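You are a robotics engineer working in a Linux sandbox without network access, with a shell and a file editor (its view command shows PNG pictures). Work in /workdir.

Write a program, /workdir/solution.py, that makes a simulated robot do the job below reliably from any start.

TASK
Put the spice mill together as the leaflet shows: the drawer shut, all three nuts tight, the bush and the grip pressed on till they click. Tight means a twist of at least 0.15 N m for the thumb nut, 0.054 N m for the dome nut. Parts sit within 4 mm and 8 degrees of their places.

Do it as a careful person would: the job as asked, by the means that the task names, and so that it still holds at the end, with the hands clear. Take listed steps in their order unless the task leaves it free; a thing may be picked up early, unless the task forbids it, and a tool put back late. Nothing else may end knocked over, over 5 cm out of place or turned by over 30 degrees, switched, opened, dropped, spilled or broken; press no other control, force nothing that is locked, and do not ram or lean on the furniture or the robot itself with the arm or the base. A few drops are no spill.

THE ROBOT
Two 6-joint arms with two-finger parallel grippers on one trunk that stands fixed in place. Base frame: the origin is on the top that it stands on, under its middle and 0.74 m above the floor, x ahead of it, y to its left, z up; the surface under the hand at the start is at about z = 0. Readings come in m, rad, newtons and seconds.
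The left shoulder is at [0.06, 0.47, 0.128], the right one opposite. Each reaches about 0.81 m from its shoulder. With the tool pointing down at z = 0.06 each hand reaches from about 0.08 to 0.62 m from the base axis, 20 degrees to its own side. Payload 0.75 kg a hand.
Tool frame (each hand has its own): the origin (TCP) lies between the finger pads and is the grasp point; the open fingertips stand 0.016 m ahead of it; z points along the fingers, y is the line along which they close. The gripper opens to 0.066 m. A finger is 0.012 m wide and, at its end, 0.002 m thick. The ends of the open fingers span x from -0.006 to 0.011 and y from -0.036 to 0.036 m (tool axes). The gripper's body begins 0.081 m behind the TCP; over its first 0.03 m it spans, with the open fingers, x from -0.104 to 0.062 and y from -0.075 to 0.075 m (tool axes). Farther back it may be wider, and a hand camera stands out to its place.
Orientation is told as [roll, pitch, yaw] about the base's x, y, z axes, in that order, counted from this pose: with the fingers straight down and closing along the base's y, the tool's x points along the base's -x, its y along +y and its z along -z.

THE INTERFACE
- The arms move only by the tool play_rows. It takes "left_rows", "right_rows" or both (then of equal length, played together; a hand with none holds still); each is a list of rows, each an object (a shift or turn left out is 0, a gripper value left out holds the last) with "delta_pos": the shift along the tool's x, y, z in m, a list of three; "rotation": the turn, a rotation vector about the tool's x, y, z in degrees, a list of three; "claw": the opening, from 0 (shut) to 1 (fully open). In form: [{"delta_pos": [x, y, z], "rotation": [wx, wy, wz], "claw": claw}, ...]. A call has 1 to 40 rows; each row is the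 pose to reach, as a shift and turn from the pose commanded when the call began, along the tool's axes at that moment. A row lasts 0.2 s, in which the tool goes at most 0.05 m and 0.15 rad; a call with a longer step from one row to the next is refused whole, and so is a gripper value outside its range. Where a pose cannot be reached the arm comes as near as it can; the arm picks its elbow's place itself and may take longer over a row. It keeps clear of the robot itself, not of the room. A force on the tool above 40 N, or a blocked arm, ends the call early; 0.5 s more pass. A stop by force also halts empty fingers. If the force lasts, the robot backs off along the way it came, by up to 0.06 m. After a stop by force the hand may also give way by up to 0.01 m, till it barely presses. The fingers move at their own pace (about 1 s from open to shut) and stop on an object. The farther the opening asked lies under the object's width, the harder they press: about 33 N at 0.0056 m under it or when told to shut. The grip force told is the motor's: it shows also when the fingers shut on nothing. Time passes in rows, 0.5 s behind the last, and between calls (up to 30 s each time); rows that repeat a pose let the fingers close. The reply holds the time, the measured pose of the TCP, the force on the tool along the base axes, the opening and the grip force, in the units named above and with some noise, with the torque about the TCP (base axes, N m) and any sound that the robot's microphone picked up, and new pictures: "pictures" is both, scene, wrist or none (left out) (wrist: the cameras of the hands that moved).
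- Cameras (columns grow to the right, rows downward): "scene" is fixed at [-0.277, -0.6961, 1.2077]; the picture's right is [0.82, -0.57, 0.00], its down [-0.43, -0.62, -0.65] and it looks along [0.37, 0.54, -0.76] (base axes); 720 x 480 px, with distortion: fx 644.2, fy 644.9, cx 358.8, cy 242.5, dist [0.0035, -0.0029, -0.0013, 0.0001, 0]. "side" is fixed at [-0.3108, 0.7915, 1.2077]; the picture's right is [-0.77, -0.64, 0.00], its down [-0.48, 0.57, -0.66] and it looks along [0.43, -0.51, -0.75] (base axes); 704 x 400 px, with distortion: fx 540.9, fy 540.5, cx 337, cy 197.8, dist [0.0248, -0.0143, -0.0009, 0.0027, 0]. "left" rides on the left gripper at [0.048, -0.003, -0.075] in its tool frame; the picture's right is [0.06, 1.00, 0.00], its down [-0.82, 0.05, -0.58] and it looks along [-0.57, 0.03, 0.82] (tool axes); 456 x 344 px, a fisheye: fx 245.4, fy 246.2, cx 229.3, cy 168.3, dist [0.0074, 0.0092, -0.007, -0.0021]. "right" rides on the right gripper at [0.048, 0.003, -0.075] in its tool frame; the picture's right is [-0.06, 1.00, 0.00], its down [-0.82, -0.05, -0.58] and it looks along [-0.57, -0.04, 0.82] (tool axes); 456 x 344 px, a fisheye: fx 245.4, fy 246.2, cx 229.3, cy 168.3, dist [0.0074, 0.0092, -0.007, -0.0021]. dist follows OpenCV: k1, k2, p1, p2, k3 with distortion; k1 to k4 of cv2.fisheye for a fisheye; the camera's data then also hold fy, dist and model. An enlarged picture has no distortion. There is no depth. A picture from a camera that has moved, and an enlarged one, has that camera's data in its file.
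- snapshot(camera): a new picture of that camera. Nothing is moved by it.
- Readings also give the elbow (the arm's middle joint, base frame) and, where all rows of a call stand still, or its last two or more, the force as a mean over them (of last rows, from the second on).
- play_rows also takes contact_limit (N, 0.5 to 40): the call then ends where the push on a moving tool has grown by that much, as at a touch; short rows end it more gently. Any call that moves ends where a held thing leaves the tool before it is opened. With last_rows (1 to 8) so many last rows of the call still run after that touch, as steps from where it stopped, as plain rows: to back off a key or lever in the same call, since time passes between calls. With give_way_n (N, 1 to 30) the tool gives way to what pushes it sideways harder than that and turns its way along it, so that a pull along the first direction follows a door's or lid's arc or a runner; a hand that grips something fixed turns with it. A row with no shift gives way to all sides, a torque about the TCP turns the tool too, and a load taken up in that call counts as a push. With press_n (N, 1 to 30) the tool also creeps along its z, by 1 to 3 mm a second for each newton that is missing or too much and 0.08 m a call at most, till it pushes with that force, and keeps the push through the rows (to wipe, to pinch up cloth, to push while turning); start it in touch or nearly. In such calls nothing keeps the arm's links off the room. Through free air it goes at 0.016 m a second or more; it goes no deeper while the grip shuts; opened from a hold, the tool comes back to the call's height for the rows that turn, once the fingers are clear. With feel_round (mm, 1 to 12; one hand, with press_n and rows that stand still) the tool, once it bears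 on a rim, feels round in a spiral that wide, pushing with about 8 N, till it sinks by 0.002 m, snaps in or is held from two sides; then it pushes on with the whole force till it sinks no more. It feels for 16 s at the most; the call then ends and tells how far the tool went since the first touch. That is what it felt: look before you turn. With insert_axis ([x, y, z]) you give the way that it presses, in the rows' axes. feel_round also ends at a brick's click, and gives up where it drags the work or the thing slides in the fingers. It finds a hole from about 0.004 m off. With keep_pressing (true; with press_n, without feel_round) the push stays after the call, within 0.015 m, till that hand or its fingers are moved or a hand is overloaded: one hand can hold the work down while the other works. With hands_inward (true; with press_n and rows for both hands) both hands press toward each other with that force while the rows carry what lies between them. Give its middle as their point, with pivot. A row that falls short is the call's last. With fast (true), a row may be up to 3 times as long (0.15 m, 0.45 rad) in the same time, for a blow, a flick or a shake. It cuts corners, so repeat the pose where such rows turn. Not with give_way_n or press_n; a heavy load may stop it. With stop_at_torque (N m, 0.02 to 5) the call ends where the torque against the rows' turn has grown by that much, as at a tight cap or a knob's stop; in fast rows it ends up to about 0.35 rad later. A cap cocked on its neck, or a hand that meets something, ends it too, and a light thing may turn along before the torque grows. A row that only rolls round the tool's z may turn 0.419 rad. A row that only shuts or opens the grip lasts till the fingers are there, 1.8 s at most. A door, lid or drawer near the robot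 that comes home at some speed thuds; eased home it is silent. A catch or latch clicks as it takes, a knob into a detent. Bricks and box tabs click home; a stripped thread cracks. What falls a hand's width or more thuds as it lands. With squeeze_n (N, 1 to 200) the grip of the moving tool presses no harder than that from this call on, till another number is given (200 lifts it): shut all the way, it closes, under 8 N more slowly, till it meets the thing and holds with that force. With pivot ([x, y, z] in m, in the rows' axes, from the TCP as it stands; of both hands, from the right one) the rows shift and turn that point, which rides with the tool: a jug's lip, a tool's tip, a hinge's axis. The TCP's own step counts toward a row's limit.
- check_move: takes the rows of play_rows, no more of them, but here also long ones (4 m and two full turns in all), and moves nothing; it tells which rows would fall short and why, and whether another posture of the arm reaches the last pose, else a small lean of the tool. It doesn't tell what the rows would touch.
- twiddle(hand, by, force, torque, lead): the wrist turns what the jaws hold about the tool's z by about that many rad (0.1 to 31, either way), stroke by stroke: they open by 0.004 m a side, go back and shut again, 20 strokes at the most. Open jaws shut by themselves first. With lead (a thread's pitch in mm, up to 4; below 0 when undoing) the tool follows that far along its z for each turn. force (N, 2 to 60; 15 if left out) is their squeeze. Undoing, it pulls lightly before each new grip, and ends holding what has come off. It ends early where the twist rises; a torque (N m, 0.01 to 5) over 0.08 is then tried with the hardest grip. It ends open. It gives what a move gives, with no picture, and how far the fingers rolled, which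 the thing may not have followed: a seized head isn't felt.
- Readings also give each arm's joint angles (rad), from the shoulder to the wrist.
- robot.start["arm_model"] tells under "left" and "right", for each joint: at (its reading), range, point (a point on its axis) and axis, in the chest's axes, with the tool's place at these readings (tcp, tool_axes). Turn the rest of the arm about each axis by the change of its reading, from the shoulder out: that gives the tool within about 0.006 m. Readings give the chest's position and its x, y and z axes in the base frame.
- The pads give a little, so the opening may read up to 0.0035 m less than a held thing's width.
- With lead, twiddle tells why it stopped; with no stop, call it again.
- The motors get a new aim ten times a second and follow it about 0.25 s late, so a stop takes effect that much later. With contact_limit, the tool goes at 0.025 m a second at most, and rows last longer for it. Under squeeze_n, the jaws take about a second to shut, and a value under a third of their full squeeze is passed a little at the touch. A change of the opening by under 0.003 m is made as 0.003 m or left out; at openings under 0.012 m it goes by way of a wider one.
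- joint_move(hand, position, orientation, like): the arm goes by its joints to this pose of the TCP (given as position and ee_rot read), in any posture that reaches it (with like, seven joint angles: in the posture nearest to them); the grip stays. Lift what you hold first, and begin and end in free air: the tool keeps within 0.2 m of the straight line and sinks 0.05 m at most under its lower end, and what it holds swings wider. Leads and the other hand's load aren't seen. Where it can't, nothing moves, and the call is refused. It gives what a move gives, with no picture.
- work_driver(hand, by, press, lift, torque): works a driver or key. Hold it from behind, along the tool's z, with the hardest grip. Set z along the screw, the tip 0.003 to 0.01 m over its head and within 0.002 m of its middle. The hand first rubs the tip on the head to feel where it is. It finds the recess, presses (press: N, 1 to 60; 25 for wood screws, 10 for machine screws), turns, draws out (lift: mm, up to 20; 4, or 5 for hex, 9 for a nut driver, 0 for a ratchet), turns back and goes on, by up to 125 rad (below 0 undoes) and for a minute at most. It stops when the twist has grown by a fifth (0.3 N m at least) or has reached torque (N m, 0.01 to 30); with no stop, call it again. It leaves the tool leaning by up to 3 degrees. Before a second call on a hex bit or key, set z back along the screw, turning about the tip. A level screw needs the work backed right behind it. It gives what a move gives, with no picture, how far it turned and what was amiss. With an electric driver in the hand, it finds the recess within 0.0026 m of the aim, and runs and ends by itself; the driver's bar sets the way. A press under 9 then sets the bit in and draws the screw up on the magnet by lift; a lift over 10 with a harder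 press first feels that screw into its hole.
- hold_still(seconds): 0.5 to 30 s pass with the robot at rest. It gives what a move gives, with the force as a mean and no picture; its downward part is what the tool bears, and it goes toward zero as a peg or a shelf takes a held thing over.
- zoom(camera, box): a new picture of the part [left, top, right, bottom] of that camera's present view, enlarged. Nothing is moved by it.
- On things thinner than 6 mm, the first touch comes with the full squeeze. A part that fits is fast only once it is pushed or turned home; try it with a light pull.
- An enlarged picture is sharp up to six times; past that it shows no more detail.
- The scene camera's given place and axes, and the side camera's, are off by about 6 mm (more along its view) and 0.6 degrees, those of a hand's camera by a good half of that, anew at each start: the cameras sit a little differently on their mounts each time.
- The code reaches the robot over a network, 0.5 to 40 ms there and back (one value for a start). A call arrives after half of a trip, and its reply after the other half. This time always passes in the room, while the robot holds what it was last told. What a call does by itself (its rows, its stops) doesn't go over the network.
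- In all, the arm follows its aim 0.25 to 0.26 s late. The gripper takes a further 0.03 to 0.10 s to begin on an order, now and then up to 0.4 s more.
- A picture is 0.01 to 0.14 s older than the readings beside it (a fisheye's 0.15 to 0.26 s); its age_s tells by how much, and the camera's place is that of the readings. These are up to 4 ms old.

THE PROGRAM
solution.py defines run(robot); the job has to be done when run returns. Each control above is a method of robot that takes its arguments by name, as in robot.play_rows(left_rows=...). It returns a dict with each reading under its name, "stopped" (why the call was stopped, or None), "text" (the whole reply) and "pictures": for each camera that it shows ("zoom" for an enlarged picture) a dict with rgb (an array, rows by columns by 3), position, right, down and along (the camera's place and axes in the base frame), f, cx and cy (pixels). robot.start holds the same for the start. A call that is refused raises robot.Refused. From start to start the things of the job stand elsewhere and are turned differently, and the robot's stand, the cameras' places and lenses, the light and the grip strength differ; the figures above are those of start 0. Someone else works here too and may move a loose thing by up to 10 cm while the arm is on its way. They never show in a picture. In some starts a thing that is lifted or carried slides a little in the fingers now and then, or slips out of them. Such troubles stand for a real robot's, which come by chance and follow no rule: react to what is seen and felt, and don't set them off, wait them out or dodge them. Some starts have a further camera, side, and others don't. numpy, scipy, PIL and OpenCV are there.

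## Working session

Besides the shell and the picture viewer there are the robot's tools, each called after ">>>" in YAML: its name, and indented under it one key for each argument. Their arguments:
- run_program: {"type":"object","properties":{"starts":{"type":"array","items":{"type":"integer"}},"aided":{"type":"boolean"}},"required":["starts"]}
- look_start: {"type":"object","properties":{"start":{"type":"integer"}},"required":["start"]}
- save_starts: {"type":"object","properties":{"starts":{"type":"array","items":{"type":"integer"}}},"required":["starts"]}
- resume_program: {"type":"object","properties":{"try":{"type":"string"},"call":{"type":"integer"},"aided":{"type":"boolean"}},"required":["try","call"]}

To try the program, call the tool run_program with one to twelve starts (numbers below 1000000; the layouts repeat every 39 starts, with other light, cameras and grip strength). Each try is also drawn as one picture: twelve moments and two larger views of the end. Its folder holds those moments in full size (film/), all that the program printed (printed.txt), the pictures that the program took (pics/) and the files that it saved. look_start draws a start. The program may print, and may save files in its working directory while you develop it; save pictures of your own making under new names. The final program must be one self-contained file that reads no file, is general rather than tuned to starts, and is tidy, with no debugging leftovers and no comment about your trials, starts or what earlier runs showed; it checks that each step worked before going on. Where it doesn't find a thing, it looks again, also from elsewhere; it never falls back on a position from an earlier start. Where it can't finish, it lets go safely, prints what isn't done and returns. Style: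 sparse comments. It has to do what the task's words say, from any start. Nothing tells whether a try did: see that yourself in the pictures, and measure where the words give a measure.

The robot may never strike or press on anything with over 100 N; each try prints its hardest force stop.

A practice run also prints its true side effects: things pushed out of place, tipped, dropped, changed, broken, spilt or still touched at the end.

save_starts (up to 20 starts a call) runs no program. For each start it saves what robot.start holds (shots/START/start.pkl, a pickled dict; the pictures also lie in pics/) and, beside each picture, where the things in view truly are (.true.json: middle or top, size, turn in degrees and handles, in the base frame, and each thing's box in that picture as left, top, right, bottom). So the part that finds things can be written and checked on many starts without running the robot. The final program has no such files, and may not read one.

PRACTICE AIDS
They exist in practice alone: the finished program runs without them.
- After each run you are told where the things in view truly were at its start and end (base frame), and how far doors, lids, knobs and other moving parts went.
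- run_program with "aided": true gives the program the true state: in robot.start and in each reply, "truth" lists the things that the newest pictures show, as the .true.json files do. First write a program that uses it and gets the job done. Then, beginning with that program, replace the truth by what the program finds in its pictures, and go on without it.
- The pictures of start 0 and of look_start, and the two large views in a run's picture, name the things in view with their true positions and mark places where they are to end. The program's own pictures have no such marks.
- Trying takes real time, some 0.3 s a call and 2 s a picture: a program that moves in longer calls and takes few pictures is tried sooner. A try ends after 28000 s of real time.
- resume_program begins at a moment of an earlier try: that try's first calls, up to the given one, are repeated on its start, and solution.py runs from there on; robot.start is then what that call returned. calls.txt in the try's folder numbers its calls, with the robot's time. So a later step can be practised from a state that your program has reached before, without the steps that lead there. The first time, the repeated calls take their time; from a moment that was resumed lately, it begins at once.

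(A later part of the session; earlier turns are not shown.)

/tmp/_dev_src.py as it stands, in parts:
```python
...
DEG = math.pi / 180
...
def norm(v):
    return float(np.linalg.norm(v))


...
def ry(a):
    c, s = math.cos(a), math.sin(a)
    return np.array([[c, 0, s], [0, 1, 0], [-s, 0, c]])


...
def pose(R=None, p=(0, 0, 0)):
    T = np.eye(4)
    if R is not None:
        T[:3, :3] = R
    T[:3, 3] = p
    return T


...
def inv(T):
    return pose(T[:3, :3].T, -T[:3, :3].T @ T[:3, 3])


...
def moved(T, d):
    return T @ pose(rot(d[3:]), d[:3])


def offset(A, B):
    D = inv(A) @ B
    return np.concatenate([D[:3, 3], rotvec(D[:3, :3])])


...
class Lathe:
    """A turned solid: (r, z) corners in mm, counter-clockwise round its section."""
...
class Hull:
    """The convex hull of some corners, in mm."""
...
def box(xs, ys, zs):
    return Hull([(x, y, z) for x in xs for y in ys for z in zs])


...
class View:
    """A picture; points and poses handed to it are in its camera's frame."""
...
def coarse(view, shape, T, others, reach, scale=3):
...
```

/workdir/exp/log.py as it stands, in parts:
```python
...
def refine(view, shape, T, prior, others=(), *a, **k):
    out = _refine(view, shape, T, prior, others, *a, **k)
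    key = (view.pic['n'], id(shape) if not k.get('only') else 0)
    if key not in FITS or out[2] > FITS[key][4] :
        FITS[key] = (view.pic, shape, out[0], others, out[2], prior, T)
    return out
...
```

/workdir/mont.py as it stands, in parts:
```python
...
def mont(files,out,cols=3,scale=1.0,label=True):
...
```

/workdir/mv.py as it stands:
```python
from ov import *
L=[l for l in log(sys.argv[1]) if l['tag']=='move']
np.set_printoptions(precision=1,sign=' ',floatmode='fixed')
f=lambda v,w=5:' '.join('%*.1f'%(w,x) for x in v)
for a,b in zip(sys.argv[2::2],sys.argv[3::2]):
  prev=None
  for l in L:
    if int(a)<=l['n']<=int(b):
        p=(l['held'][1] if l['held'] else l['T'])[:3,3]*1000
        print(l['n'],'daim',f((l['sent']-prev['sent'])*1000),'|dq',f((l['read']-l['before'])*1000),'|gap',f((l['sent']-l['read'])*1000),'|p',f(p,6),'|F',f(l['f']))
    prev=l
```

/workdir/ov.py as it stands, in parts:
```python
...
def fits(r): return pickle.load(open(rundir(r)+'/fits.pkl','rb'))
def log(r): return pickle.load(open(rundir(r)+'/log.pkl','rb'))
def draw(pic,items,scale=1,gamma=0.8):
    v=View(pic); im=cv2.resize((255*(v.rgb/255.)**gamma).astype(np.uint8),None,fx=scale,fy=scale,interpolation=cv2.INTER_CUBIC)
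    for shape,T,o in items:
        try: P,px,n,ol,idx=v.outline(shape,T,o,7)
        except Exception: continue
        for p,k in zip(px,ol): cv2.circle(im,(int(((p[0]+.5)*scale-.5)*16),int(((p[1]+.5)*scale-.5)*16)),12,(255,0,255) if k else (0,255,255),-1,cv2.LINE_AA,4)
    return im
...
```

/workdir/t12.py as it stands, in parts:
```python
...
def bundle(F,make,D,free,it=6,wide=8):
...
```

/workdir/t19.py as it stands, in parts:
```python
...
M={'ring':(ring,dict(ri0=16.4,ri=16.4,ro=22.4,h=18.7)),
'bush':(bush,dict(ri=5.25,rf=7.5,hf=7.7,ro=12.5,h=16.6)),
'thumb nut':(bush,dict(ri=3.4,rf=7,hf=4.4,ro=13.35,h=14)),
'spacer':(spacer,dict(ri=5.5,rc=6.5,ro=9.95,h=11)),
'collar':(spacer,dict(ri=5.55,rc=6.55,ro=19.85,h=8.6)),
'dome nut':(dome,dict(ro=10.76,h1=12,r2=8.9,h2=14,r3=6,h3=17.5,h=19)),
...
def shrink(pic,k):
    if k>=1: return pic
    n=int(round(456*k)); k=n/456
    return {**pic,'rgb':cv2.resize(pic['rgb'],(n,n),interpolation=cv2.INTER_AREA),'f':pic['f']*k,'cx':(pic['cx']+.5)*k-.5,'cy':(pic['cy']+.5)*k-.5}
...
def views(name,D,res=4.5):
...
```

```bash
cd /workdir && cut -c1-190 runs/017_start35/trace.txt; head -24 runs/017_start2/trace.txt | cut -c1-190
```

```text
41 mill err [ 2.13 -0.44  0.    0.    0.    0.39] [(array([ 0.  , -0.04, -0.08,  1.38,  0.16, -1.39]), array([0.59, 0.41, 1.06, 1.12, 0.67, 0.88])), (array([ 0.  ,  0.12, -0.01, -2.23, -1.95
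41 == drawer t 55.10
41   plan drawer 0.0s ('left', 'pick', array([ 1.34, -0.35,  2.72, -0.49,  0.82,  1.86]), 'seat', array([ 1.47,  0.11,  2.15, -0.45,  0.89,  1.75]), 'lean', 20)
44   sight drawer 0.12 [0. 0. 0. 0. 0. 0.]
45   settle True 0 [ 0.48 -0.82  0.84] -> [ 0.48 -0.82  0.84 -0.36 -0.18 -0.32]
48   settle True 2 [-0.59  0.02 -3.42] -> [ 0.03 -0.24 -0.79 -0.44  0.06 -0.45]
52   hold 0.17 open 19.00 [ 0.7   0.09 -0.01  0.11 -0.48  0.14]
53   frame 0.31 [ 0.46 -0.13  0.46] [ 0.   -0.02  0.01]
53   enter [-130.54   -0.13   13.16]
58   settle True 3 [-0.16 -1.2   0.76] -> [-0.31 -0.54  0.24 -0.52  0.09 -0.31]
61   feed 3 left -0.66 [15.66 -1.09 -1.73  0.35  0.01  0.67] F [-1.1 -1.4  1.1]
69   feed 8 left 5.32 [-1.32  0.37 -1.32  0.99  0.91 -0.58] F [-10.3   6.3   0.5]
73   TRUE mill drawer [-22.  -0.  33.] -90.00 0 [0.012, 0.054] mine [-20.29  -0.4   32.41]
73 == spindle t 85.20
73   plan spindle 2.2s ('left', 'pick', array([ 2.28,  0.18,  2.41, -0.78,  1.14,  2.6 ]), 'seat', array([ 1.44,  0.36,  1.58, -0.67,  1.77, -0.86]), 'lean', 50)
76   sight spindle 0.44 [ 0.08 -1.91  0.85 -1.39 -0.15  0.13]
77   settle True 0 [-0.79 -1.    0.52] -> [-0.79 -1.    0.52 -0.42 -0.09 -0.33]
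81   settle True 3 [ 0.09 -0.56 -3.38] -> [ 0.35  0.13 -0.39 -0.06  0.13 -0.07]
85   hold 0.20 open 9.00 [-0.15 -0.13  0.3  -0.3  -0.02  0.  ]
86   frame 0.26 [-0.97 -1.58 -0.08] [ 0.01 -0.01  0.28]
87   enter [-0.97 -1.57 72.92]
93   settle True 4 [ 1.78 -0.91  0.25] -> [-0.34 -0.24  1.01 -0.51 -0.3  -0.42]
95   feed 2 left -1.32 [-0.66  0.12 -9.32 -0.31 -0.04  0.43] F [-0.1 -0.3  1.2]
98   feed 3 left 3.46 [-1.21  1.09  0.46  0.1   0.59  0.09] F [-1.2 -1.6 15.5]
102   TRUE grinding spindle [ -0.  -0. 125.] 121.00 0 [0.057, 0.194] mine [  0.07  -1.9  124.88]
102 == ring t 117.60
102   plan ring 0.8s ('left', 'pick', array([ 0.45, -0.06,  2.47, -0.54,  0.92,  2.19]), 'seat', array([ 1.09, -0.16,  2.21, -0.02,  0.66,  0.05]), 'lean', 25)
105   sight ring 0.35 [ 0.43  0.6   0.03  0.01  0.03 -0.48]
106   settle True 0 [1.2  0.15 0.22] -> [ 1.2   0.15  0.22  0.16 -0.3  -0.21]
112   settle True 5 [-0.87  0.4  -3.17] -> [-0.09 -0.47  0.07 -0.1  -0.41 -0.54]
116   hold 0.32 open 43.30 [ 1.26  0.46  0.47 -0.16 -0.82 -0.  ]
117   frame 0.57 [ 0.26  0.45 -0.09] [0.01 0.01 0.07]
118   tip 0.32 [  1.05  -0.13 193.39]
118   enter [  1.05  -0.13 193.39]
120   settle True 0 [ 0.   -0.96  0.23] -> [ 0.   -0.96  0.23 -0.14 -0.16 -0.09]
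123   feed 3 left -0.53 [ -1.25   0.28 -12.53  -0.09  -0.22   0.16] F [ 0.3 -0.9  1. ]
123   enter [ 0.27  0.45 94.41]
129   settle True 4 [ 1.19 -1.36  1.83] -> [ 0.13 -0.24  0.82 -0.53 -0.27 -0.05]
131   feed 2 left -1.22 [ 0.16  0.04 -5.22 -0.03  0.41  0.07] F [ 0.8 -0.4  1. ]
133   feed 2 left 2.65 [ 2.63 -0.2  -0.35 -0.09 -0.61  0.07] F [-4.1  6.7 16.2]
137   TRUE grinding ring [-0. -1. 97.] -167.00 0 [0.087, 0.106] mine [ 1.37 -1.83 96.96]
137 == hopper t 157.40
137   plan hopper 0.5s ('left', 'pick', array([ 0.79,  0.77,  1.12, -0.  ,  1.81, -1.58]), 'seat', array([ 1.09, -0.36,  2.38, -0.03,  0.57,  1.62]), 'lean', 32)
140   sight hopper 0.52 [-0.95  0.21 -0.03  0.04 -0.07  0.51]
145   settle True 4 [ 1.65  1.8  -4.  ] -> [-1.24 -1.    0.65 -0.79 -0.33  0.05]
152   settle True 6 [ 0.53 -0.48  3.4 ] -> [ 0.1   0.02 -0.87 -0.66 -0.35 -0.35]
156   hold 0.15 open 1.70 [ 0.37  0.3   0.25 -0.92 -1.77 -0.  ]
157   frame 0.30 [-0.43  0.95 -0.32] [ 0.   -0.01  0.09]
158   tip 0.34 [  0.41   0.72 193.38]
158   enter [  0.41   0.72 193.38]
160   settle True 0 [-0.24 -0.41  2.23] -> [-0.24 -0.41  2.23 -0.37  0.15  0.34]
162   feed 2 left -2.08 [ -0.56  -0.02 -14.08   0.21   0.48  -0.25] F [-0.3 -0.7  1.8]
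162   enter [ -0.44   0.95 106.48]
168   settle True 4 [ 0.49 -0.87  2.55] -> [-0.14 -0.16  0.78 -0.48 -0.59  0.27]
170   feed 2 left -1.25 [-0.02  0.14 -7.25 -0.39  0.62 -0.07] F [-0.2 -0.2  1.5]
173   feed 3 left 2.65 [ 1.83  0.51 -0.35 -0.49 -0.3   0.2 ] F [-5.2 11.3 18.7]
178   TRUE brass hopper [ -0.  -1. 112.] -14.00 0 [0.094, 0.129] mine [  1.    -0.22 111.48]
178 == bridge t 199.70
178   plan bridge 0.1s ('left', 'pick', array([-0.78, -0.11,  2.53, -0.2 ,  1.04,  2.75]), 'seat', array([ 0.92, -0.2 ,  2.09,  0.25,  0.99, -0.77]), 'lean', 20)
181   sight bridge 0.25 [ 0.41 -0.74  0.09  0.01 -0.05 -0.34]
183   settle True 1 [ 1.42  0.86 -0.53] -> [ 0.58  0.58  0.19  0.2  -0.46 -0.07]
185   settle True 1 [ 0.1   0.12 -1.65] -> [ 0.16  0.55 -0.2   0.23 -0.58 -0.13]
189   hold 0.28 open 15.30 [-0.59  0.3   0.27 -0.35 -0.36  0.24]
190   frame 0.47 [ 0.27  0.37 -0.1 ] [0.   0.   0.03]
191   tip 0.08 [  0.41   0.72 193.38]
191   enter [  0.41   0.72 193.38]
195   settle True 2 [-0.03 -1.28  1.27] -> [ 0.1  -0.43 -1.02 -0.2   0.19 -0.07]
198   feed 3 left -1.25 [ -1.29  -0.37 -13.25   0.63  -0.13  -0.02] F [ 0.6 -1.  -0.1]
198   enter [  0.27   0.37 151.3 ]
203   settle True 3 [-0.2  -1.8   2.67] -> [-0.43  0.18  0.48 -0.51 -0.14 -0.24]
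205   feed 2 left -1.15 [ 0.07 -0.08 -8.15 -0.03  0.61  0.02] F [-0.6 -0.6 -0.1]
208   feed 3 left 1.99 [ 1.68  1.07 -1.01  0.28 -0.1   0.3 ] F [-2.9  5.6 14.5]
212   TRUE mill bridge [  1.  -1. 137.] -90.00 0 [0.131, 0.142] mine [  1.31  -1.3  136.69]
213   tip 0.35 [  0.27   1.14 193.  ]
213 == end t 238.90
41 mill err [-0.62  2.35  0.    0.    0.    0.14] [(array([ 0.  , -0.12, -0.19,  0.17,  0.35,  4.46]), array([0.74, 0.85, 1.24, 1.8 , 1.86, 1.5 ])), (array([ 0.  ,  0.11,  0.15,  3.59, -0.75
41 == drawer t 52.00
41   plan drawer 0.1s ('left', 'pick', array([ 1.36, -0.27,  2.63,  0.24,  0.57, -0.71]), 'seat', array([ 1.26,  0.14,  2.1 , -0.34,  0.86,  1.48]), 'lean', 15)
44   sight drawer 0.15 [-3.07  0.97  0.04  0.02  0.05  1.  ]
46   settle True 1 [-1.35 -1.42  0.13] -> [-0.44 -0.42  0.16 -0.26 -0.08 -0.09]
52   settle True 5 [ 1.75  2.5  -2.97] -> [-0.12 -0.49 -0.09 -0.21 -0.06 -0.02]
56   hold 0.14 open 19.10 [ 0.02  0.24  0.11 -0.76  0.58  0.55]
57   frame 0.19 [1.91 1.01 0.62] [ 0.   -0.01  0.01]
57   enter [-129.09    1.01   13.32]
75   settle False 16 [ 2.81  0.76 -0.08] -> [ 2.18  0.08  0.65  0.19 -0.46  1.12]
76   feed 1 left 19.46 [-4.46 -0.67  0.22 -0.51  0.48 -2.  ] F [-18.2  -2.7  -2.8]
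83   settle True 6 [1.41 2.06 1.34] -> [-0.8   0.43 -0.45 -0.05  0.06  0.13]
84   feed 1 left 15.64 [-0.64 -0.54 -0.37  0.21  0.01 -1.06] F [-16.    0.8  -0.4]
96   settle True 11 [-2.69  0.46 -1.4 ] -> [ 0.17  0.15 -0.08 -0.21  0.38 -0.5 ]
98   feed 2 left 14.63 [ 0.37 -2.22 -0.94 -0.08 -0.21  0.03] F [-4.7 -0.6  0.6]
103   settle True 4 [ 3.19  0.65 -0.21] -> [-0.78  0.29 -0.53 -0.63 -0.12 -0.05]
105   feed 2 left 14.62 [ 0.38 -1.58 -0.27  0.24  0.34  0.43] F [-5.9  0.4  2.4]
109   settle True 3 [1.35 1.34 2.05] -> [ 0.11 -0.4  -0.12 -0.71 -0.1  -0.04]
111   feed 2 left 14.59 [ 0.41 -0.18 -0.01  0.32  0.31  0.45] F [-5.6 -0.1  1.1]
119   settle True 7 [2.43 2.75 0.47] -> [-0.18  0.44  0.71 -0.25 -0.13 -0.33]
121   feed 2 left 14.52 [ 0.48 -0.44 -1.37  0.35  0.19  0.24] F [-3.9  1.5  2.9]
132   settle True 10 [ 3.3  -0.03  0.02] -> [-0.32  0.76  0.15  0.32  0.11 -0.17]
134   feed 2 left 14.36 [ 0.64 -0.82 -1.23 -0.38  0.06  0.28] F [-5.4  1.3  2.1]
138   settle True 3 [2.03 1.1  4.25] -> [-0.2   0.58 -0.07  0.08  0.08  0.09]
```

View /workdir/runs/017_start35/film.png

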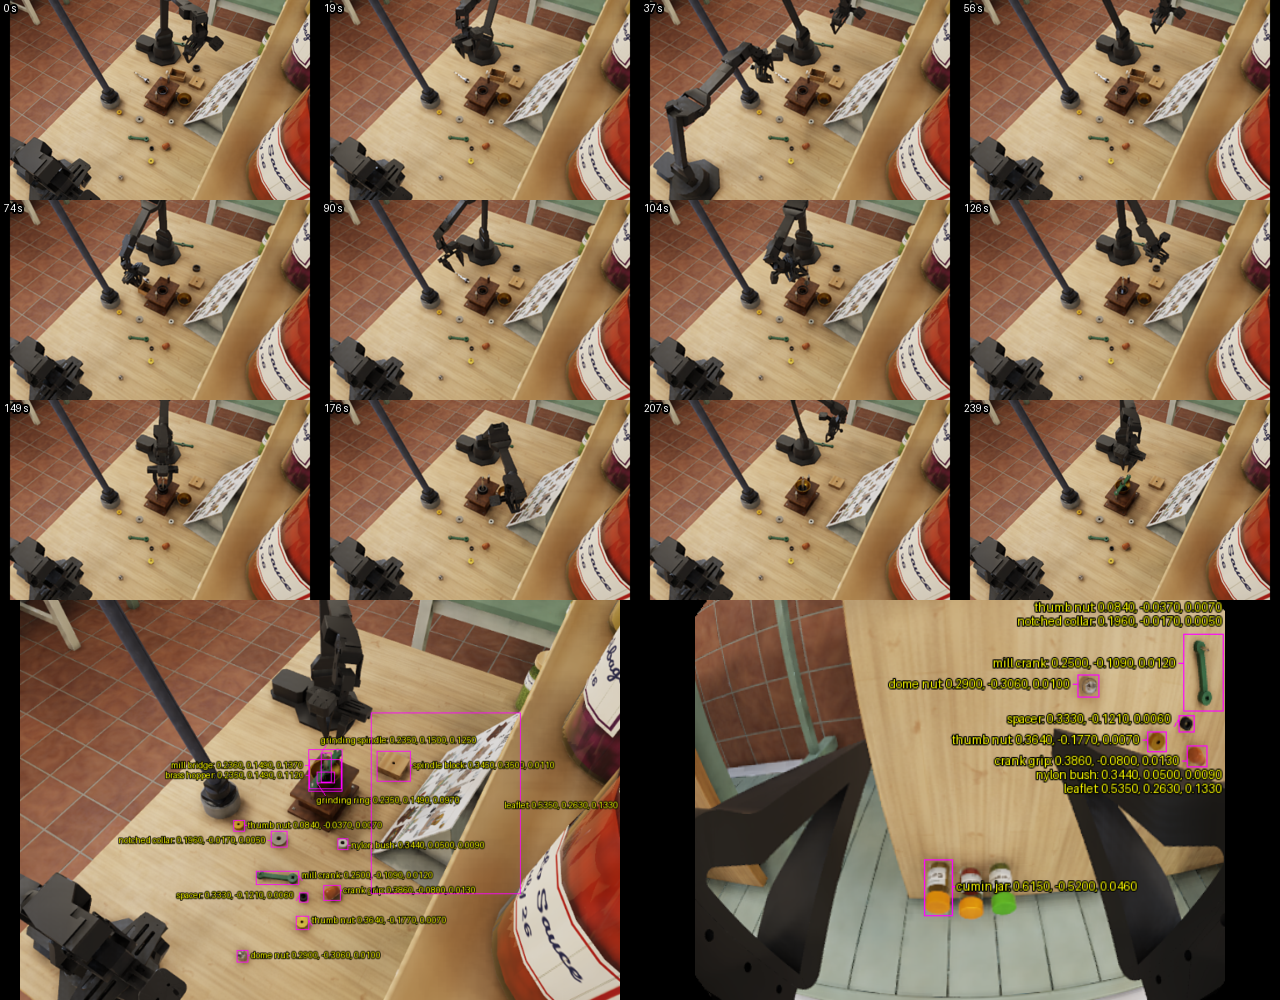

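```bash
cd /workdir && S=0.9 C=4 python3 ov.py 017_start2:44,56,57 017_start35:44,52,53,86,191; python3 mv.py 017_start2 57 64 84 86 96 98 | cut -c1-200
```

```text
58 daim -53.1  39.8  34.2 -25.6 -60.9 -38.0 |dq -39.8  36.8  19.4 -23.4 -51.1 -25.8 |gap -12.9  -4.7   6.9  -6.4 -10.6 -12.1 |p -135.8    0.7   21.5 |F  -1.9  -0.9   1.8
59 daim  -0.1  17.2  10.4  -6.8 -26.0  19.3 |dq  -3.5  16.4  10.5  -5.6 -27.4   2.4 |gap  -9.5  -3.9   6.7  -7.6  -9.2   4.8 |p -134.9    0.5   13.6 |F  -1.8  -1.4   2.3
60 daim  -6.2  -1.1   1.7  -0.6  -2.2  -5.5 |dq  -5.0   0.2   7.7   4.4  -9.0  -4.1 |gap -10.7  -5.1   0.7 -12.6  -2.3   3.4 |p -134.5    2.2   11.4 |F  -1.5  -2.0   1.1
61 daim  -5.2  -1.3  -4.9   1.3   4.5  -7.4 |dq  -4.2  -0.1  -0.9   6.3  -0.5   0.8 |gap -11.7  -6.3  -3.3 -17.6   2.6  -4.9 |p -134.3    2.3   11.2 |F  -3.3   0.2   0.3
62 daim  -4.5  -0.3  -7.7   1.8   6.3  -7.5 |dq  -0.1  -0.0  -4.6   4.7   9.9  -8.4 |gap -16.0  -6.5  -6.3 -20.5  -0.9  -4.0 |p -134.6    2.7   12.2 |F  -4.3   1.0   0.1
63 daim   1.2  -0.5   1.9 -14.4  -6.2   9.1 |dq   6.1   0.1  -5.7 -11.2   5.4  19.9 |gap -20.9  -7.1   1.3 -23.6 -12.5 -14.9 |p -134.3    1.0   14.2 |F  -4.7   0.7   0.6
64 daim  -4.7   2.9  -2.6  -0.4  -1.6  -4.2 |dq  -0.4  -0.2   0.1   0.7  -1.8 -10.4 |gap -25.3  -4.0  -1.4 -24.7 -12.3  -8.7 |p -134.4    0.5   14.2 |F  -6.3   2.1   0.9
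84 daim -24.7   2.4  -3.4  -1.3  -6.2 -23.1 |dq  -5.6   0.8   1.6   0.1  -5.4 -21.2 |gap -72.1  -5.9  -5.5 -33.4   0.6   0.9 |p -129.7    0.5   14.0 |F -16.0   0.8  -0.4
85 daim  43.3  -3.9   5.5   2.5  10.9  40.3 |dq   2.3   0.5   0.4  -5.9   2.6  27.7 |gap -31.2 -10.3  -0.4 -25.0   8.9  13.6 |p -129.4    1.3   14.1 |F  -7.7  -2.5  -1.5
86 daim   5.8   0.6   2.8  -0.5  -1.5   6.8 |dq   3.1  -1.1  -0.0  -5.1  10.0  26.1 |gap -28.5  -8.7   2.5 -20.5  -2.6  -5.8 |p -129.1    3.4   14.9 |F  -5.0  -1.9   0.8
96 daim  -0.3  -2.8   8.0  -1.4  -5.0   2.0 |dq  -0.4  -1.9   8.6   0.2  -2.4  -3.4 |gap   0.0  -6.3   0.7  -2.5  -4.5   5.5 |p -132.3    1.1   12.6 |F  -0.1  -1.8  -0.3
97 daim -24.7   1.1  -1.6  -1.5  -6.2 -23.0 |dq -10.3   0.3  -0.2  -0.5  -5.7  -4.9 |gap -14.4  -5.5  -0.7  -3.5  -4.9 -12.7 |p -129.1    0.6   12.5 |F  -2.9  -0.8   0.9
98 daim  -9.9  -0.4   0.0  -0.5  -2.3  -9.3 |dq  -2.6  -0.3   1.2   1.5  -5.9 -14.6 |gap -21.6  -5.6  -1.9  -5.6  -1.3  -7.4 |p -128.7   -0.2   12.2 |F  -4.7  -0.6   0.6
```

View /workdir/v/a.png

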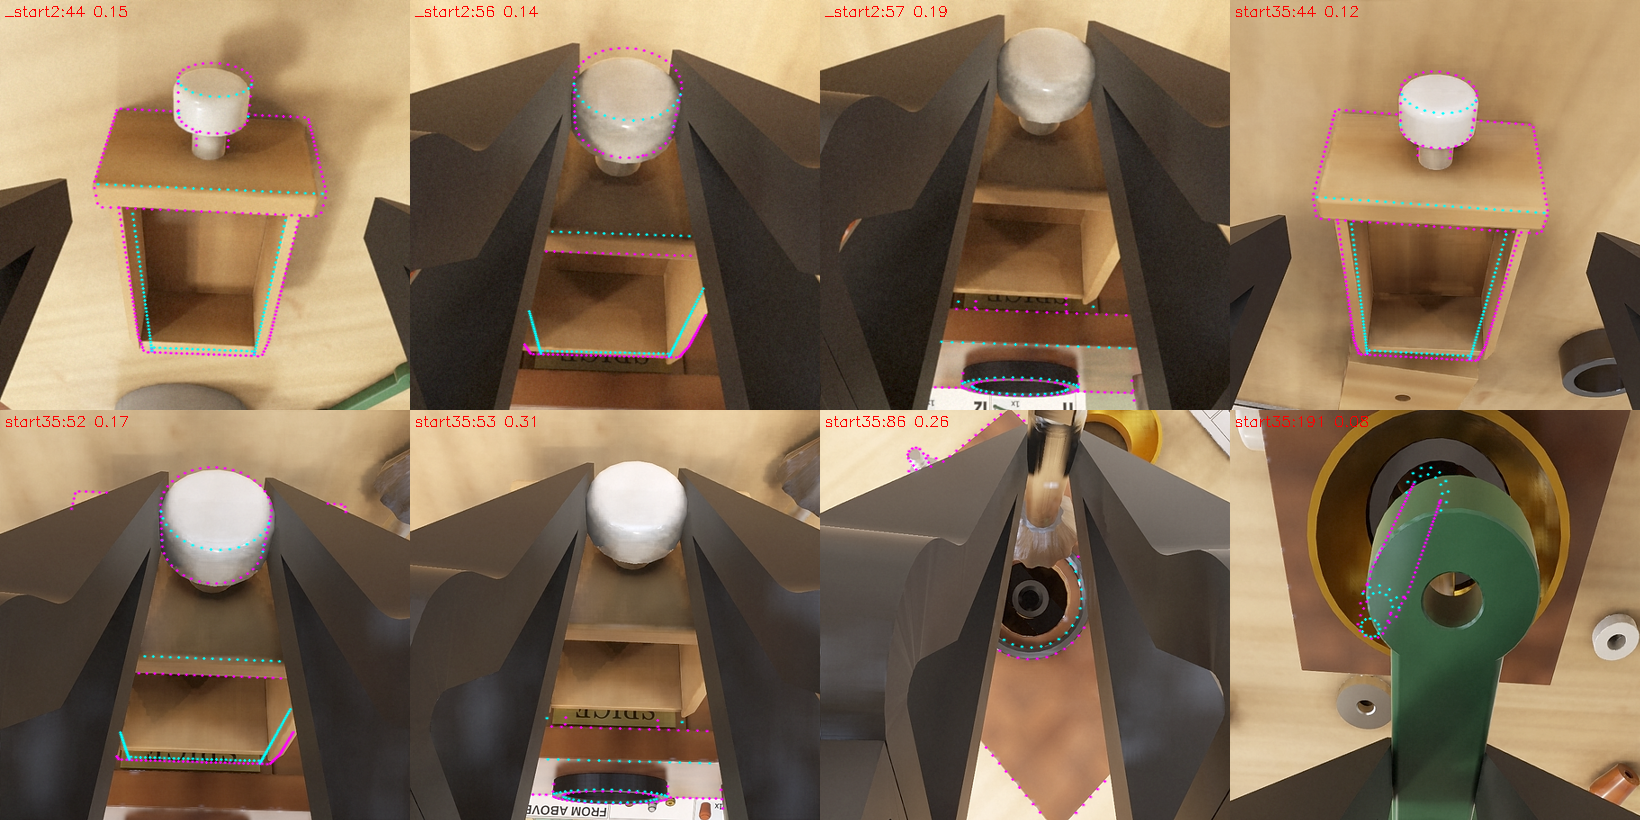

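```bash
cd /workdir && cat > t21.py <<'E'
from ov import *
def multi(view,shape,prior,others,n=12,seed=0):
    T0,I=prior; rng=np.random.default_rng(seed); L=np.linalg.cholesky(np.linalg.inv(I))
    out=[]
    for k in range(n):
        T=moved(T0,np.clip(L@rng.normal(size=6),[-.003]*3+[-.06]*3,[.003]*3+[.06]*3)*(k>0))
        T,H,s=refine(view,shape,T,prior,others,(12,8,5,3)); d=offset(T0,T)
        out.append((s,d@I@d,T))
    return sorted(out,key=lambda o:-o[0])
ims=[]
for r,ns in (('017_start2',(44,56)),('017_start35',(44,52))):
    for k,f in fits(r).items():
        if k[0] in ns:
            v=View(f[0]); t=time.time(); o=multi(v,f[1],f[5],f[3]); print(r,k[0],'%.1fs'%(time.time()-t),v.f[0]/1000/norm(f[2][:3,3]))
            for s,c,T in o[:4]: print('   %.3f %.1f'%(s,c),offset(f[5][0],T)*[1e3,1e3,1e3,57,57,57])
            ims.append(draw(f[0],[(f[1],o[0][2],f[3])],1.05))
mont(ims,'v/a.png',4,1,False)
E
python3 t21.py
```

```text
017_start2 44 1.0s 2.973062605522713
   0.178 0.7 [-2.79  1.67 -0.21  0.    0.04  0.24]
   0.155 0.2 [-2.93 -2.08 -0.03 -0.02  0.01 -0.53]
   0.146 0.1 [-2.19  0.48  0.05  0.    0.03  1.55]
   0.141 0.1 [-2.38  0.59  0.04 -0.01  0.03  1.45]
017_start2 56 1.1s 4.180572917216651
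   0.231 3.3 [0.24 0.7  0.31 0.66 0.98 0.55]
   0.222 2.8 [0.37 0.33 0.31 0.9  1.01 0.95]
   0.191 2.3 [-0.54  0.25 -0.06  0.82  0.5   0.98]
   0.172 3.2 [ 1.42  0.21  0.54 -0.74  0.25  0.05]
017_start35 44 1.0s 3.0677834443490077
   0.193 0.3 [ 0.04  1.41 -0.08 -0.01  0.1   0.56]
   0.133 0.0 [-0.85 -0.96 -0.01 -0.    0.02 -1.02]
   0.116 0.1 [-0.09  0.69 -0.05  0.    0.04  1.84]
   0.107 0.1 [-1.88  0.57  0.    0.02 -0.    1.72]
017_start35 52 1.0s 4.371662412647745
   0.279 3.0 [ 0.86  0.54  0.41 -0.18 -2.08 -0.59]
   0.275 1.4 [ 0.84  0.02  0.41  0.07 -2.08 -0.06]
   0.271 1.2 [-0.35 -0.38 -0.21  0.08  1.52 -0.31]
   0.265 1.7 [ 0.18 -0.03 -0.37 -0.05  1.52 -0.62]
```

View /workdir/v/a.png

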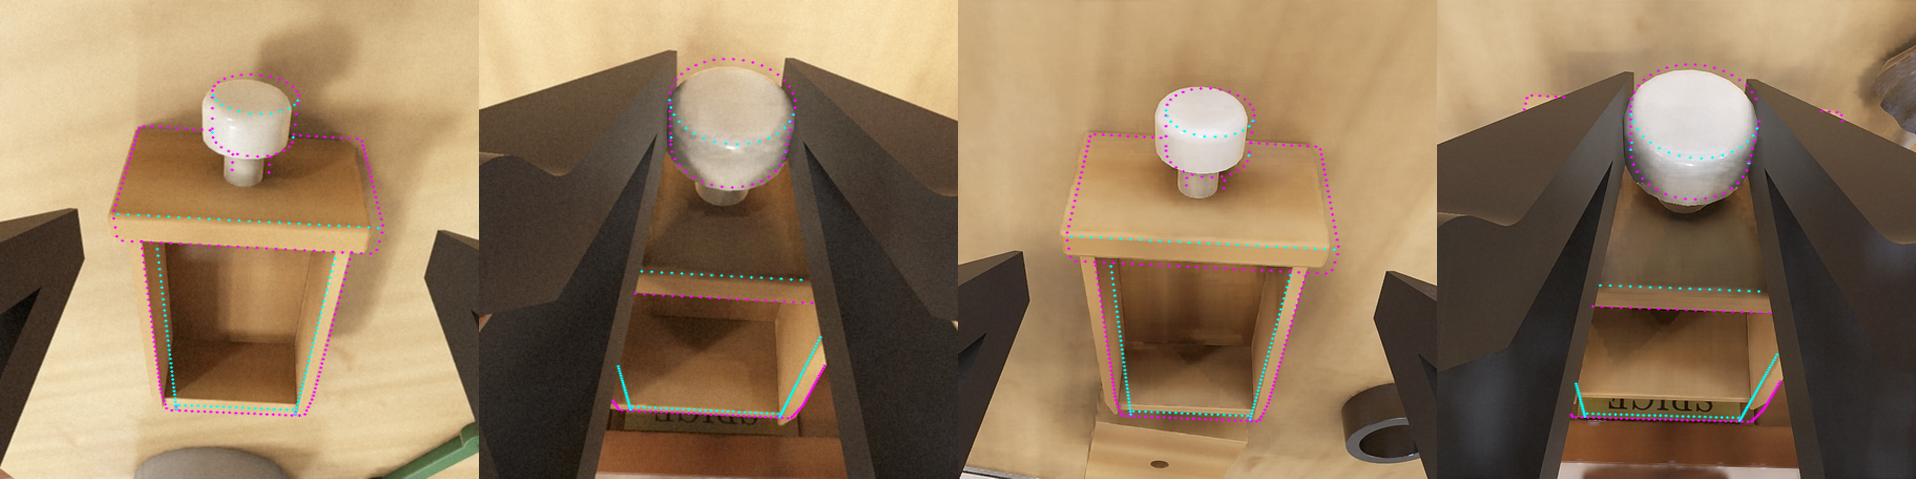

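```bash
cd /workdir && cat > t22.py <<'E'
from t19 import *
def drawer(d):
    L,w,h,t,w2=d['L'],d['w'],d['h'],d['t'],d['w2']
    s=[box((-d['f'],0),(-d['fw'],d['fw']),(d['f0'],d['fh'])),box((L-d['tb'],L),(-w2+3.5,w2-3.5),(0,h)),box((0,L-2),(-w2+1,w2-1),(0,d['b']))]
    s+=[Hull([(x,g*y,z) for x,y in ((0,w),(d['L1'],w),(L,w2),(L,d['i2']),(0,w-t)) for z in (0,h)]) for g in (1,-1)]
    s.append(Lathe([(0,0),(d['kr'],0),(d['kr'],d['k1']),(d['kR'],d['k1']),(d['kR'],d['k2']),(0,d['k2'])],(-d['f'],0,d['kz']),ry(-90*DEG)))
    return s
best=None
for h,w,L in ((37.5,27.5,84),(36,27,84),(35,27,84),(36,26.5,85)):
    D=dict(L=L,L1=71,w=w,w2=w-1,i2=w-4,h=h,t=3.5,tb=3.5,b=3,f=8,f0=0,fw=32,fh=41.5,kr=4.8,k1=11,kR=10,k2=21.2,kz=21.5)
    M['drawer']=(drawer,D); F=views('drawer',D,3)
    for r in ('017_start2','017_start35'):
        f=[f for k,f in fits(r).items() if k[0]==44][0]; v=View(f[0]); T=pose(f[5][0][:3,:3],coarse(v,drawer(D),f[5][0],f[3],20,2)[0][:3,3])
        F+=[dict(v=v,T=T,pr=f[5],oth=f[3],pic=f[0]) for _ in range(2)]
    D,sd=bundle(F,drawer,D,[k for k in D if k!='L1'],it=9,wide=9); s=np.array([f['s'] for f in F])
    print('%.3f'%s.mean(),s,' '.join(f'{k}={v:.1f}' for k,v in D.items()))
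    if best is None or s.mean()>best[0]: best=s.mean(),D,F
_,D,F=best
mont([cv2.resize(draw(f.get('pic') or shrink(f['l']['pic'],f['v'].w/456),[(drawer(D),f['T'],f['oth'])],620/f['v'].w),(620,620)) for f in (F[0],F[5],F[-1])],'v/a.png',3,1,False)
E
python3 t22.py
```

```text
0.239 [0.24 0.26 0.25 0.22 0.26 0.21 0.15 0.27 0.3  0.26 0.14 0.32 0.2  0.2  0.28 0.28] L=84.7 L1=71.0 w=27.6 w2=26.9 i2=23.7 h=36.3 t=4.0 tb=3.9 b=3.0 f=7.4 f0=3.1 fw=31.5 fh=44.1 kr=4.8 k1=11.0 kR=9.8 k2=20.4 kz=25.2
0.213 [0.24 0.24 0.26 0.24 0.28 0.17 0.17 0.23 0.27 0.28 0.13 0.29 0.13 0.13 0.17 0.17] L=85.1 L1=71.0 w=27.7 w2=26.6 i2=23.7 h=35.9 t=3.9 tb=3.9 b=3.0 f=7.2 f0=2.7 fw=31.5 fh=43.9 kr=4.8 k1=11.1 kR=10.2 k2=20.0 kz=24.8
0.211 [0.24 0.26 0.27 0.23 0.25 0.16 0.15 0.27 0.26 0.24 0.12 0.33 0.13 0.13 0.17 0.17] L=85.3 L1=71.0 w=27.8 w2=26.6 i2=23.7 h=35.4 t=3.9 tb=4.0 b=3.0 f=7.3 f0=2.1 fw=31.6 fh=43.3 kr=4.9 k1=11.2 kR=10.2 k2=20.1 kz=24.3
0.176 [0.18 0.15 0.11 0.21 0.17 0.14 0.15 0.16 0.18 0.17 0.21 0.21 0.19 0.19 0.21 0.21] L=84.8 L1=71.0 w=25.8 w2=25.7 i2=22.9 h=36.2 t=3.1 tb=3.8 b=3.0 f=7.5 f0=1.9 fw=31.4 fh=43.0 kr=5.0 k1=11.2 kR=10.3 k2=20.0 kz=23.9
```

View /workdir/v/a.png

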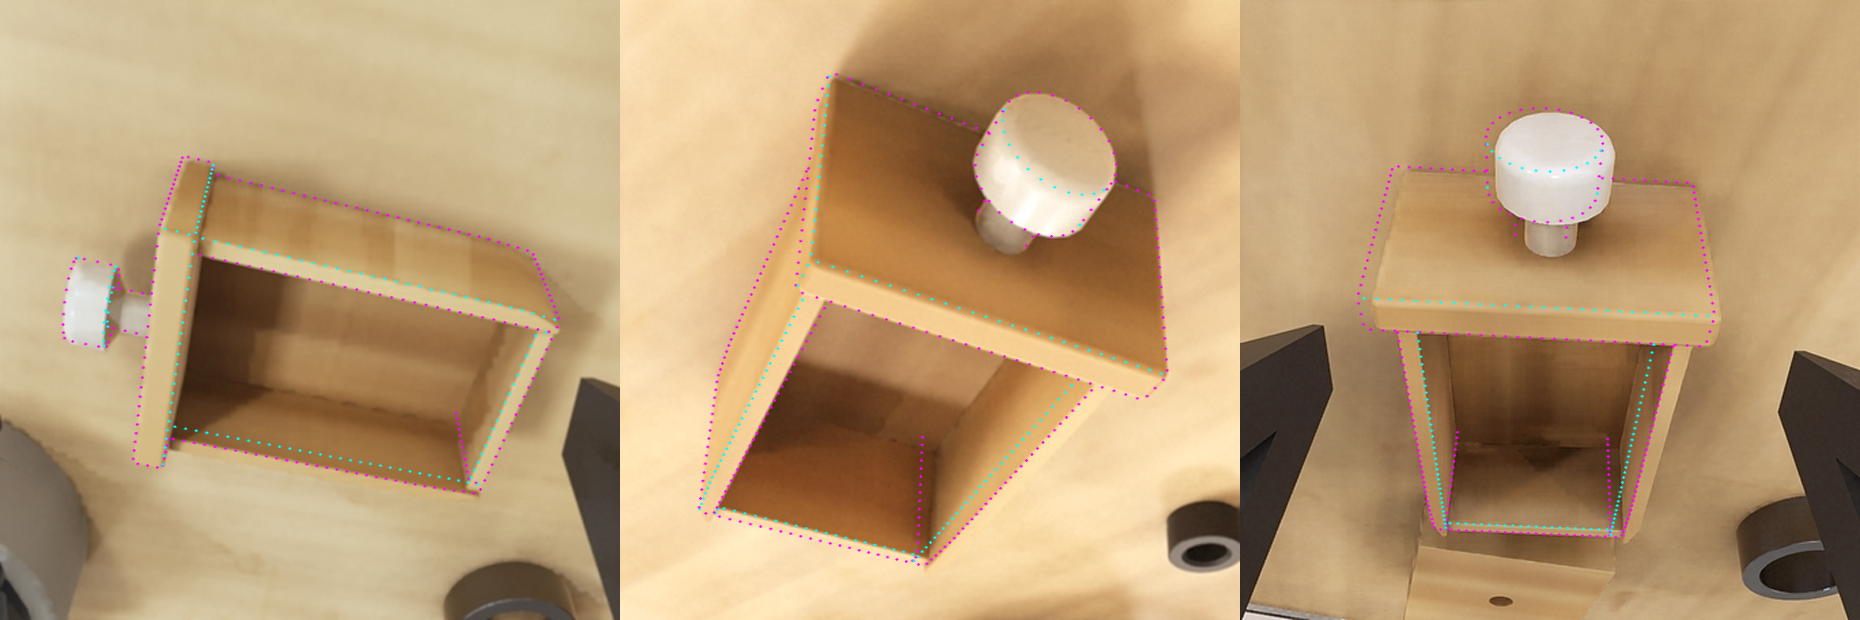

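```bash
cd /workdir && python3 - <<'E'
from ov import *
L=[l for r in ('016_start0','016_start19','016_start35') for l in log(r) if l['tag']=='part' and l['name']=='drawer']
ims=[]
for l in L:
    T=inv(l['cam'])@l['T']; e=inv(T)[:3,3]; print(len(ims),e*1000)
    ims.append(l['pic']['rgb'][::-1,::-1].copy())
mont(ims,'v/a.png',4,1,True)
E
```

```text
0 [  8.41 113.   216.59]
1 [157.96 126.63 173.18]
2 [-135.54   80.23  173.79]
3 [ 21.64  34.04 256.55]
4 [  -1.17 -110.36  213.56]
5 [-141.4   -65.62  169.84]
6 [ 147.41 -136.31  176.64]
7 [ 18.38 -30.27 253.66]
8 [-41.99  90.01 217.89]
9 [ 80.74 173.62 173.69]
10 [-153.78   -8.23  172.63]
11 [  6.96  25.3  255.43]
```

View /workdir/v/a.png

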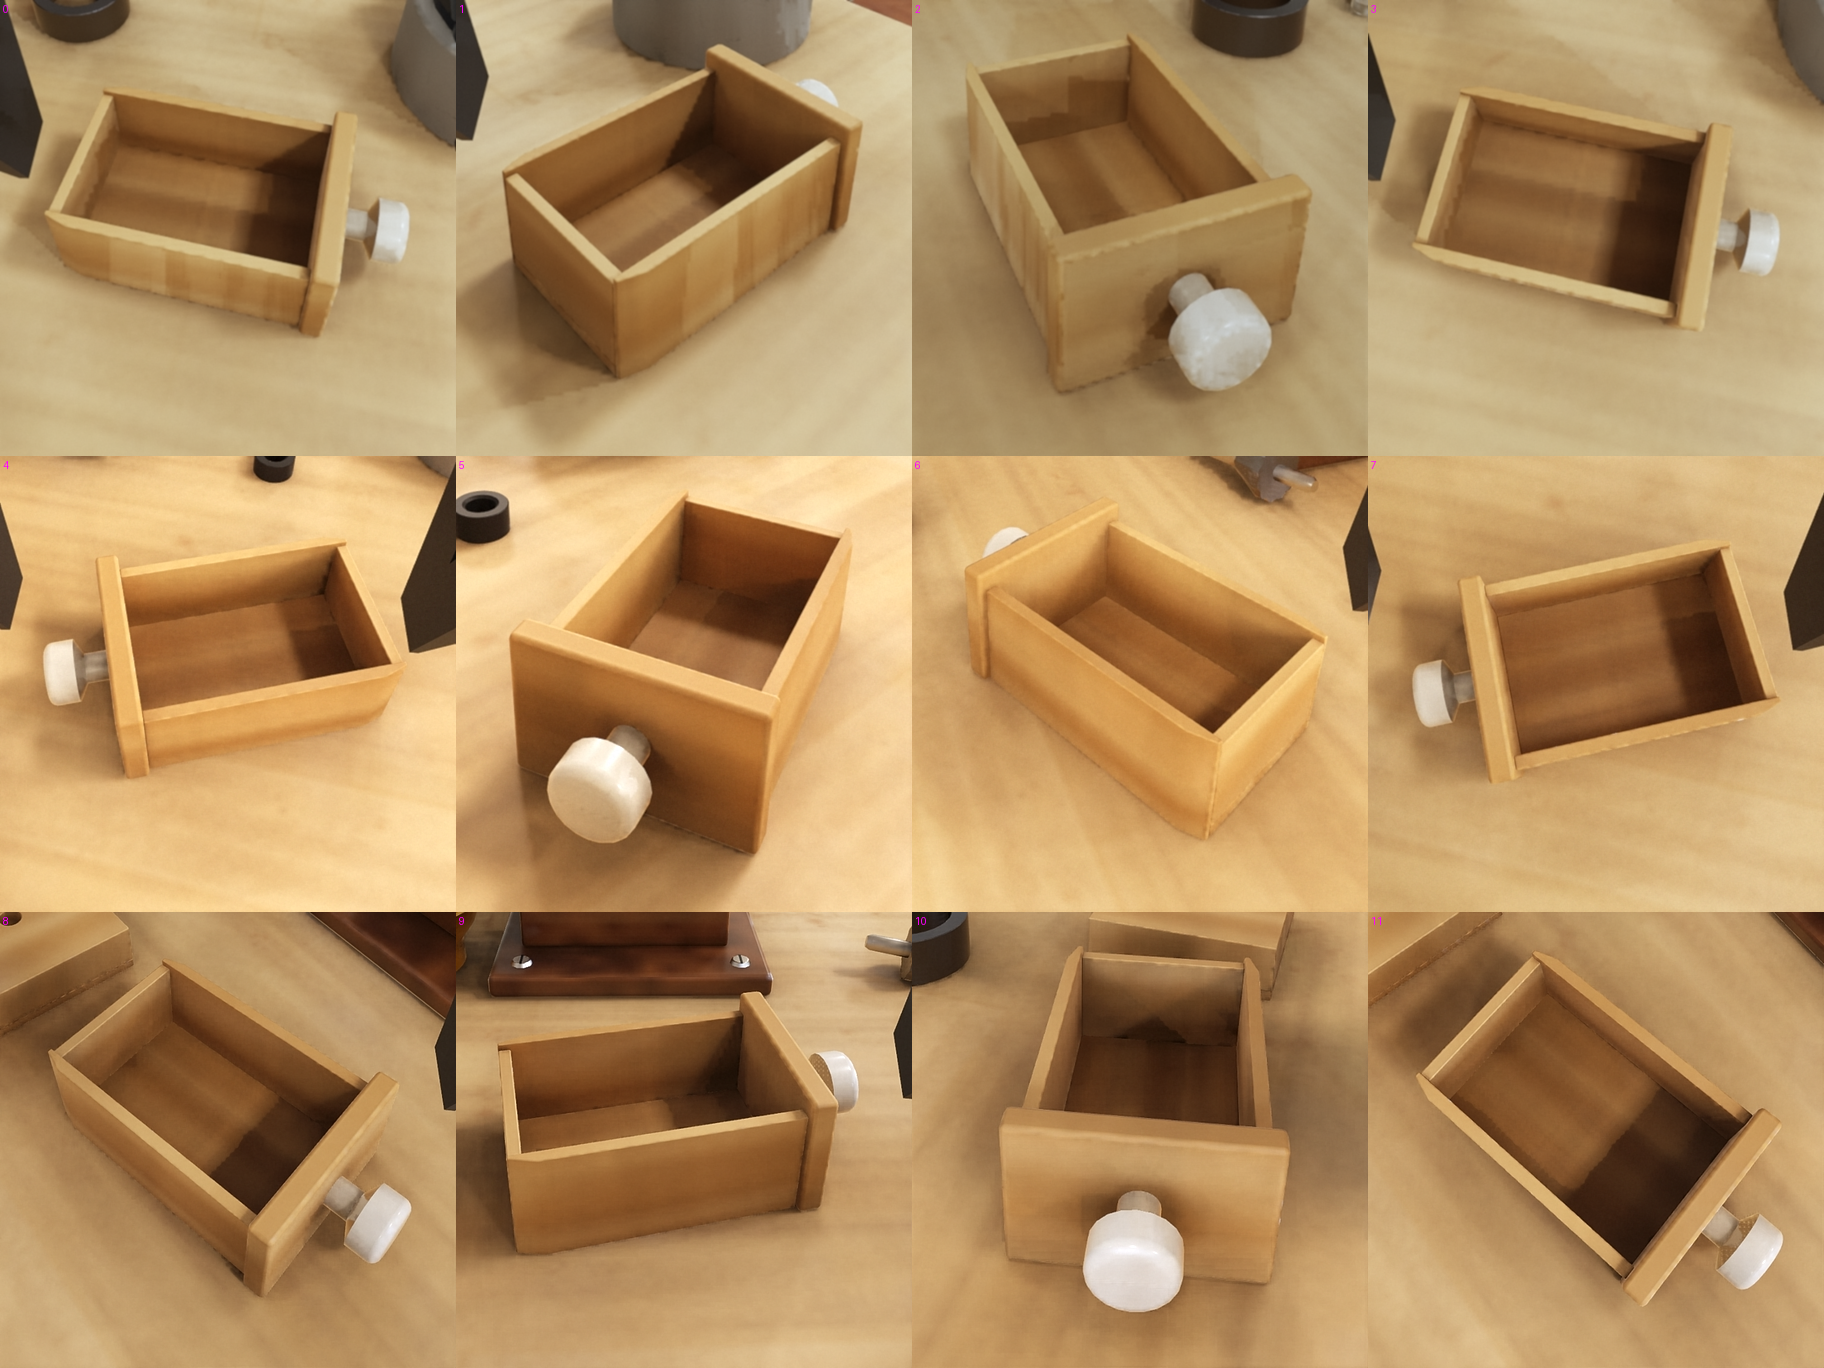

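```bash
cd /workdir && cat > t22.py <<'E'
from t19 import *
def drawer(d):
    L,w,h,t=d['L'],d['w'],d['h'],d['t']
    s=[box((-d['f'],0),(-d['fw'],d['fw']),(d['f0'],d['fh'])),box((L-d['tb'],L),(-w+t,w-t),(0,d['hb'])),box((0,L-2),(-w+t,w-t),(0,d['b']))]
    s+=[Hull([(x,g*y,z) for x,y in ((0,w),(d['L1'],w),(L,w-t+1.2),(L,w-t),(0,w-t)) for z in (0,h)]) for g in (1,-1)]
    s.append(Lathe([(0,0),(d['kr'],0),(d['kr'],d['k0']),(d['kR'],d['k1']),(d['kR'],d['k2']-1.5),(d['kR']-1.5,d['k2']),(0,d['k2'])],(-d['f'],0,d['kz']),ry(-90*DEG),soft=(4,5)))
    return s
best=None
for fw,w,h in ((29.5,26,36),(30.5,27,37),(32,27.5,37),(30.5,28,36)):
    D=dict(L=84,L1=76,w=w,h=h,hb=h-1,t=4,tb=3.8,b=3,f=7.6,f0=0.3,fw=fw,fh=41.7,kr=4.6,k0=8,k1=12,kR=10,k2=21.5,kz=21.5)
    M['drawer']=(drawer,D); F=views('drawer',D,2.2)
    for r in ('017_start2','017_start35'):
        f=[f for k,f in fits(r).items() if k[0]==44][0]; pic=shrink(f[0],0.75); v=View(pic); T=pose(f[5][0][:3,:3],coarse(v,drawer(D),f[5][0],f[3],20,2)[0][:3,3])
        F+=[dict(v=v,T=T,pr=f[5],oth=f[3],pic=pic) for _ in range(2)]
    D,sd=bundle(F,drawer,D,[k for k in D if k not in('L1','fh','f0')],it=7,wide=6); s=np.array([f['s'] for f in F])
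    print('%.3f'%s.mean(),s,' '.join(f'{k}={v:.1f}' for k,v in D.items()))
    if best is None or s.mean()>best[0]: best=s.mean(),D,F
_,D,F=best
mont([cv2.resize(draw(f.get('pic') or shrink(f['l']['pic'],f['v'].w/456),[(drawer(D),f['T'],f['oth'])],460/f['v'].w),(460,460)) for f in (F[3],F[10],F[-3],F[-1])],'v/a.png',4,1,False)
E
python3 t22.py
```

```text
0.226 [0.18 0.16 0.26 0.22 0.22 0.2  0.12 0.19 0.25 0.18 0.24 0.27 0.28 0.28 0.29 0.29] L=85.4 L1=76.0 w=25.8 h=35.9 hb=34.3 t=4.0 tb=4.0 b=3.0 f=7.7 f0=0.3 fw=29.0 fh=41.7 kr=5.1 k0=8.3 k1=11.3 kR=10.5 k2=21.0 kz=22.4
0.246 [0.25 0.22 0.21 0.24 0.3  0.23 0.17 0.23 0.31 0.32 0.2  0.38 0.19 0.19 0.25 0.25] L=85.8 L1=76.0 w=27.7 h=36.2 hb=34.1 t=3.9 tb=4.0 b=3.0 f=7.4 f0=0.3 fw=30.0 fh=41.7 kr=3.9 k0=8.2 k1=11.3 kR=9.5 k2=21.4 kz=23.0
0.218 [0.21 0.2  0.2  0.23 0.28 0.16 0.17 0.19 0.3  0.24 0.16 0.35 0.19 0.19 0.21 0.21] L=85.4 L1=76.0 w=27.7 h=35.8 hb=34.3 t=3.9 tb=3.9 b=3.0 f=7.7 f0=0.3 fw=32.0 fh=41.7 kr=5.1 k0=8.2 k1=11.2 kR=10.5 k2=20.9 kz=22.6
0.245 [0.21 0.25 0.24 0.21 0.29 0.24 0.17 0.2  0.32 0.27 0.2  0.36 0.22 0.22 0.26 0.26] L=85.5 L1=76.0 w=27.7 h=36.3 hb=34.1 t=3.9 tb=3.9 b=3.0 f=7.4 f0=0.3 fw=29.9 fh=41.7 kr=3.8 k0=8.1 k1=11.5 kR=9.0 k2=21.6 kz=23.2
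```

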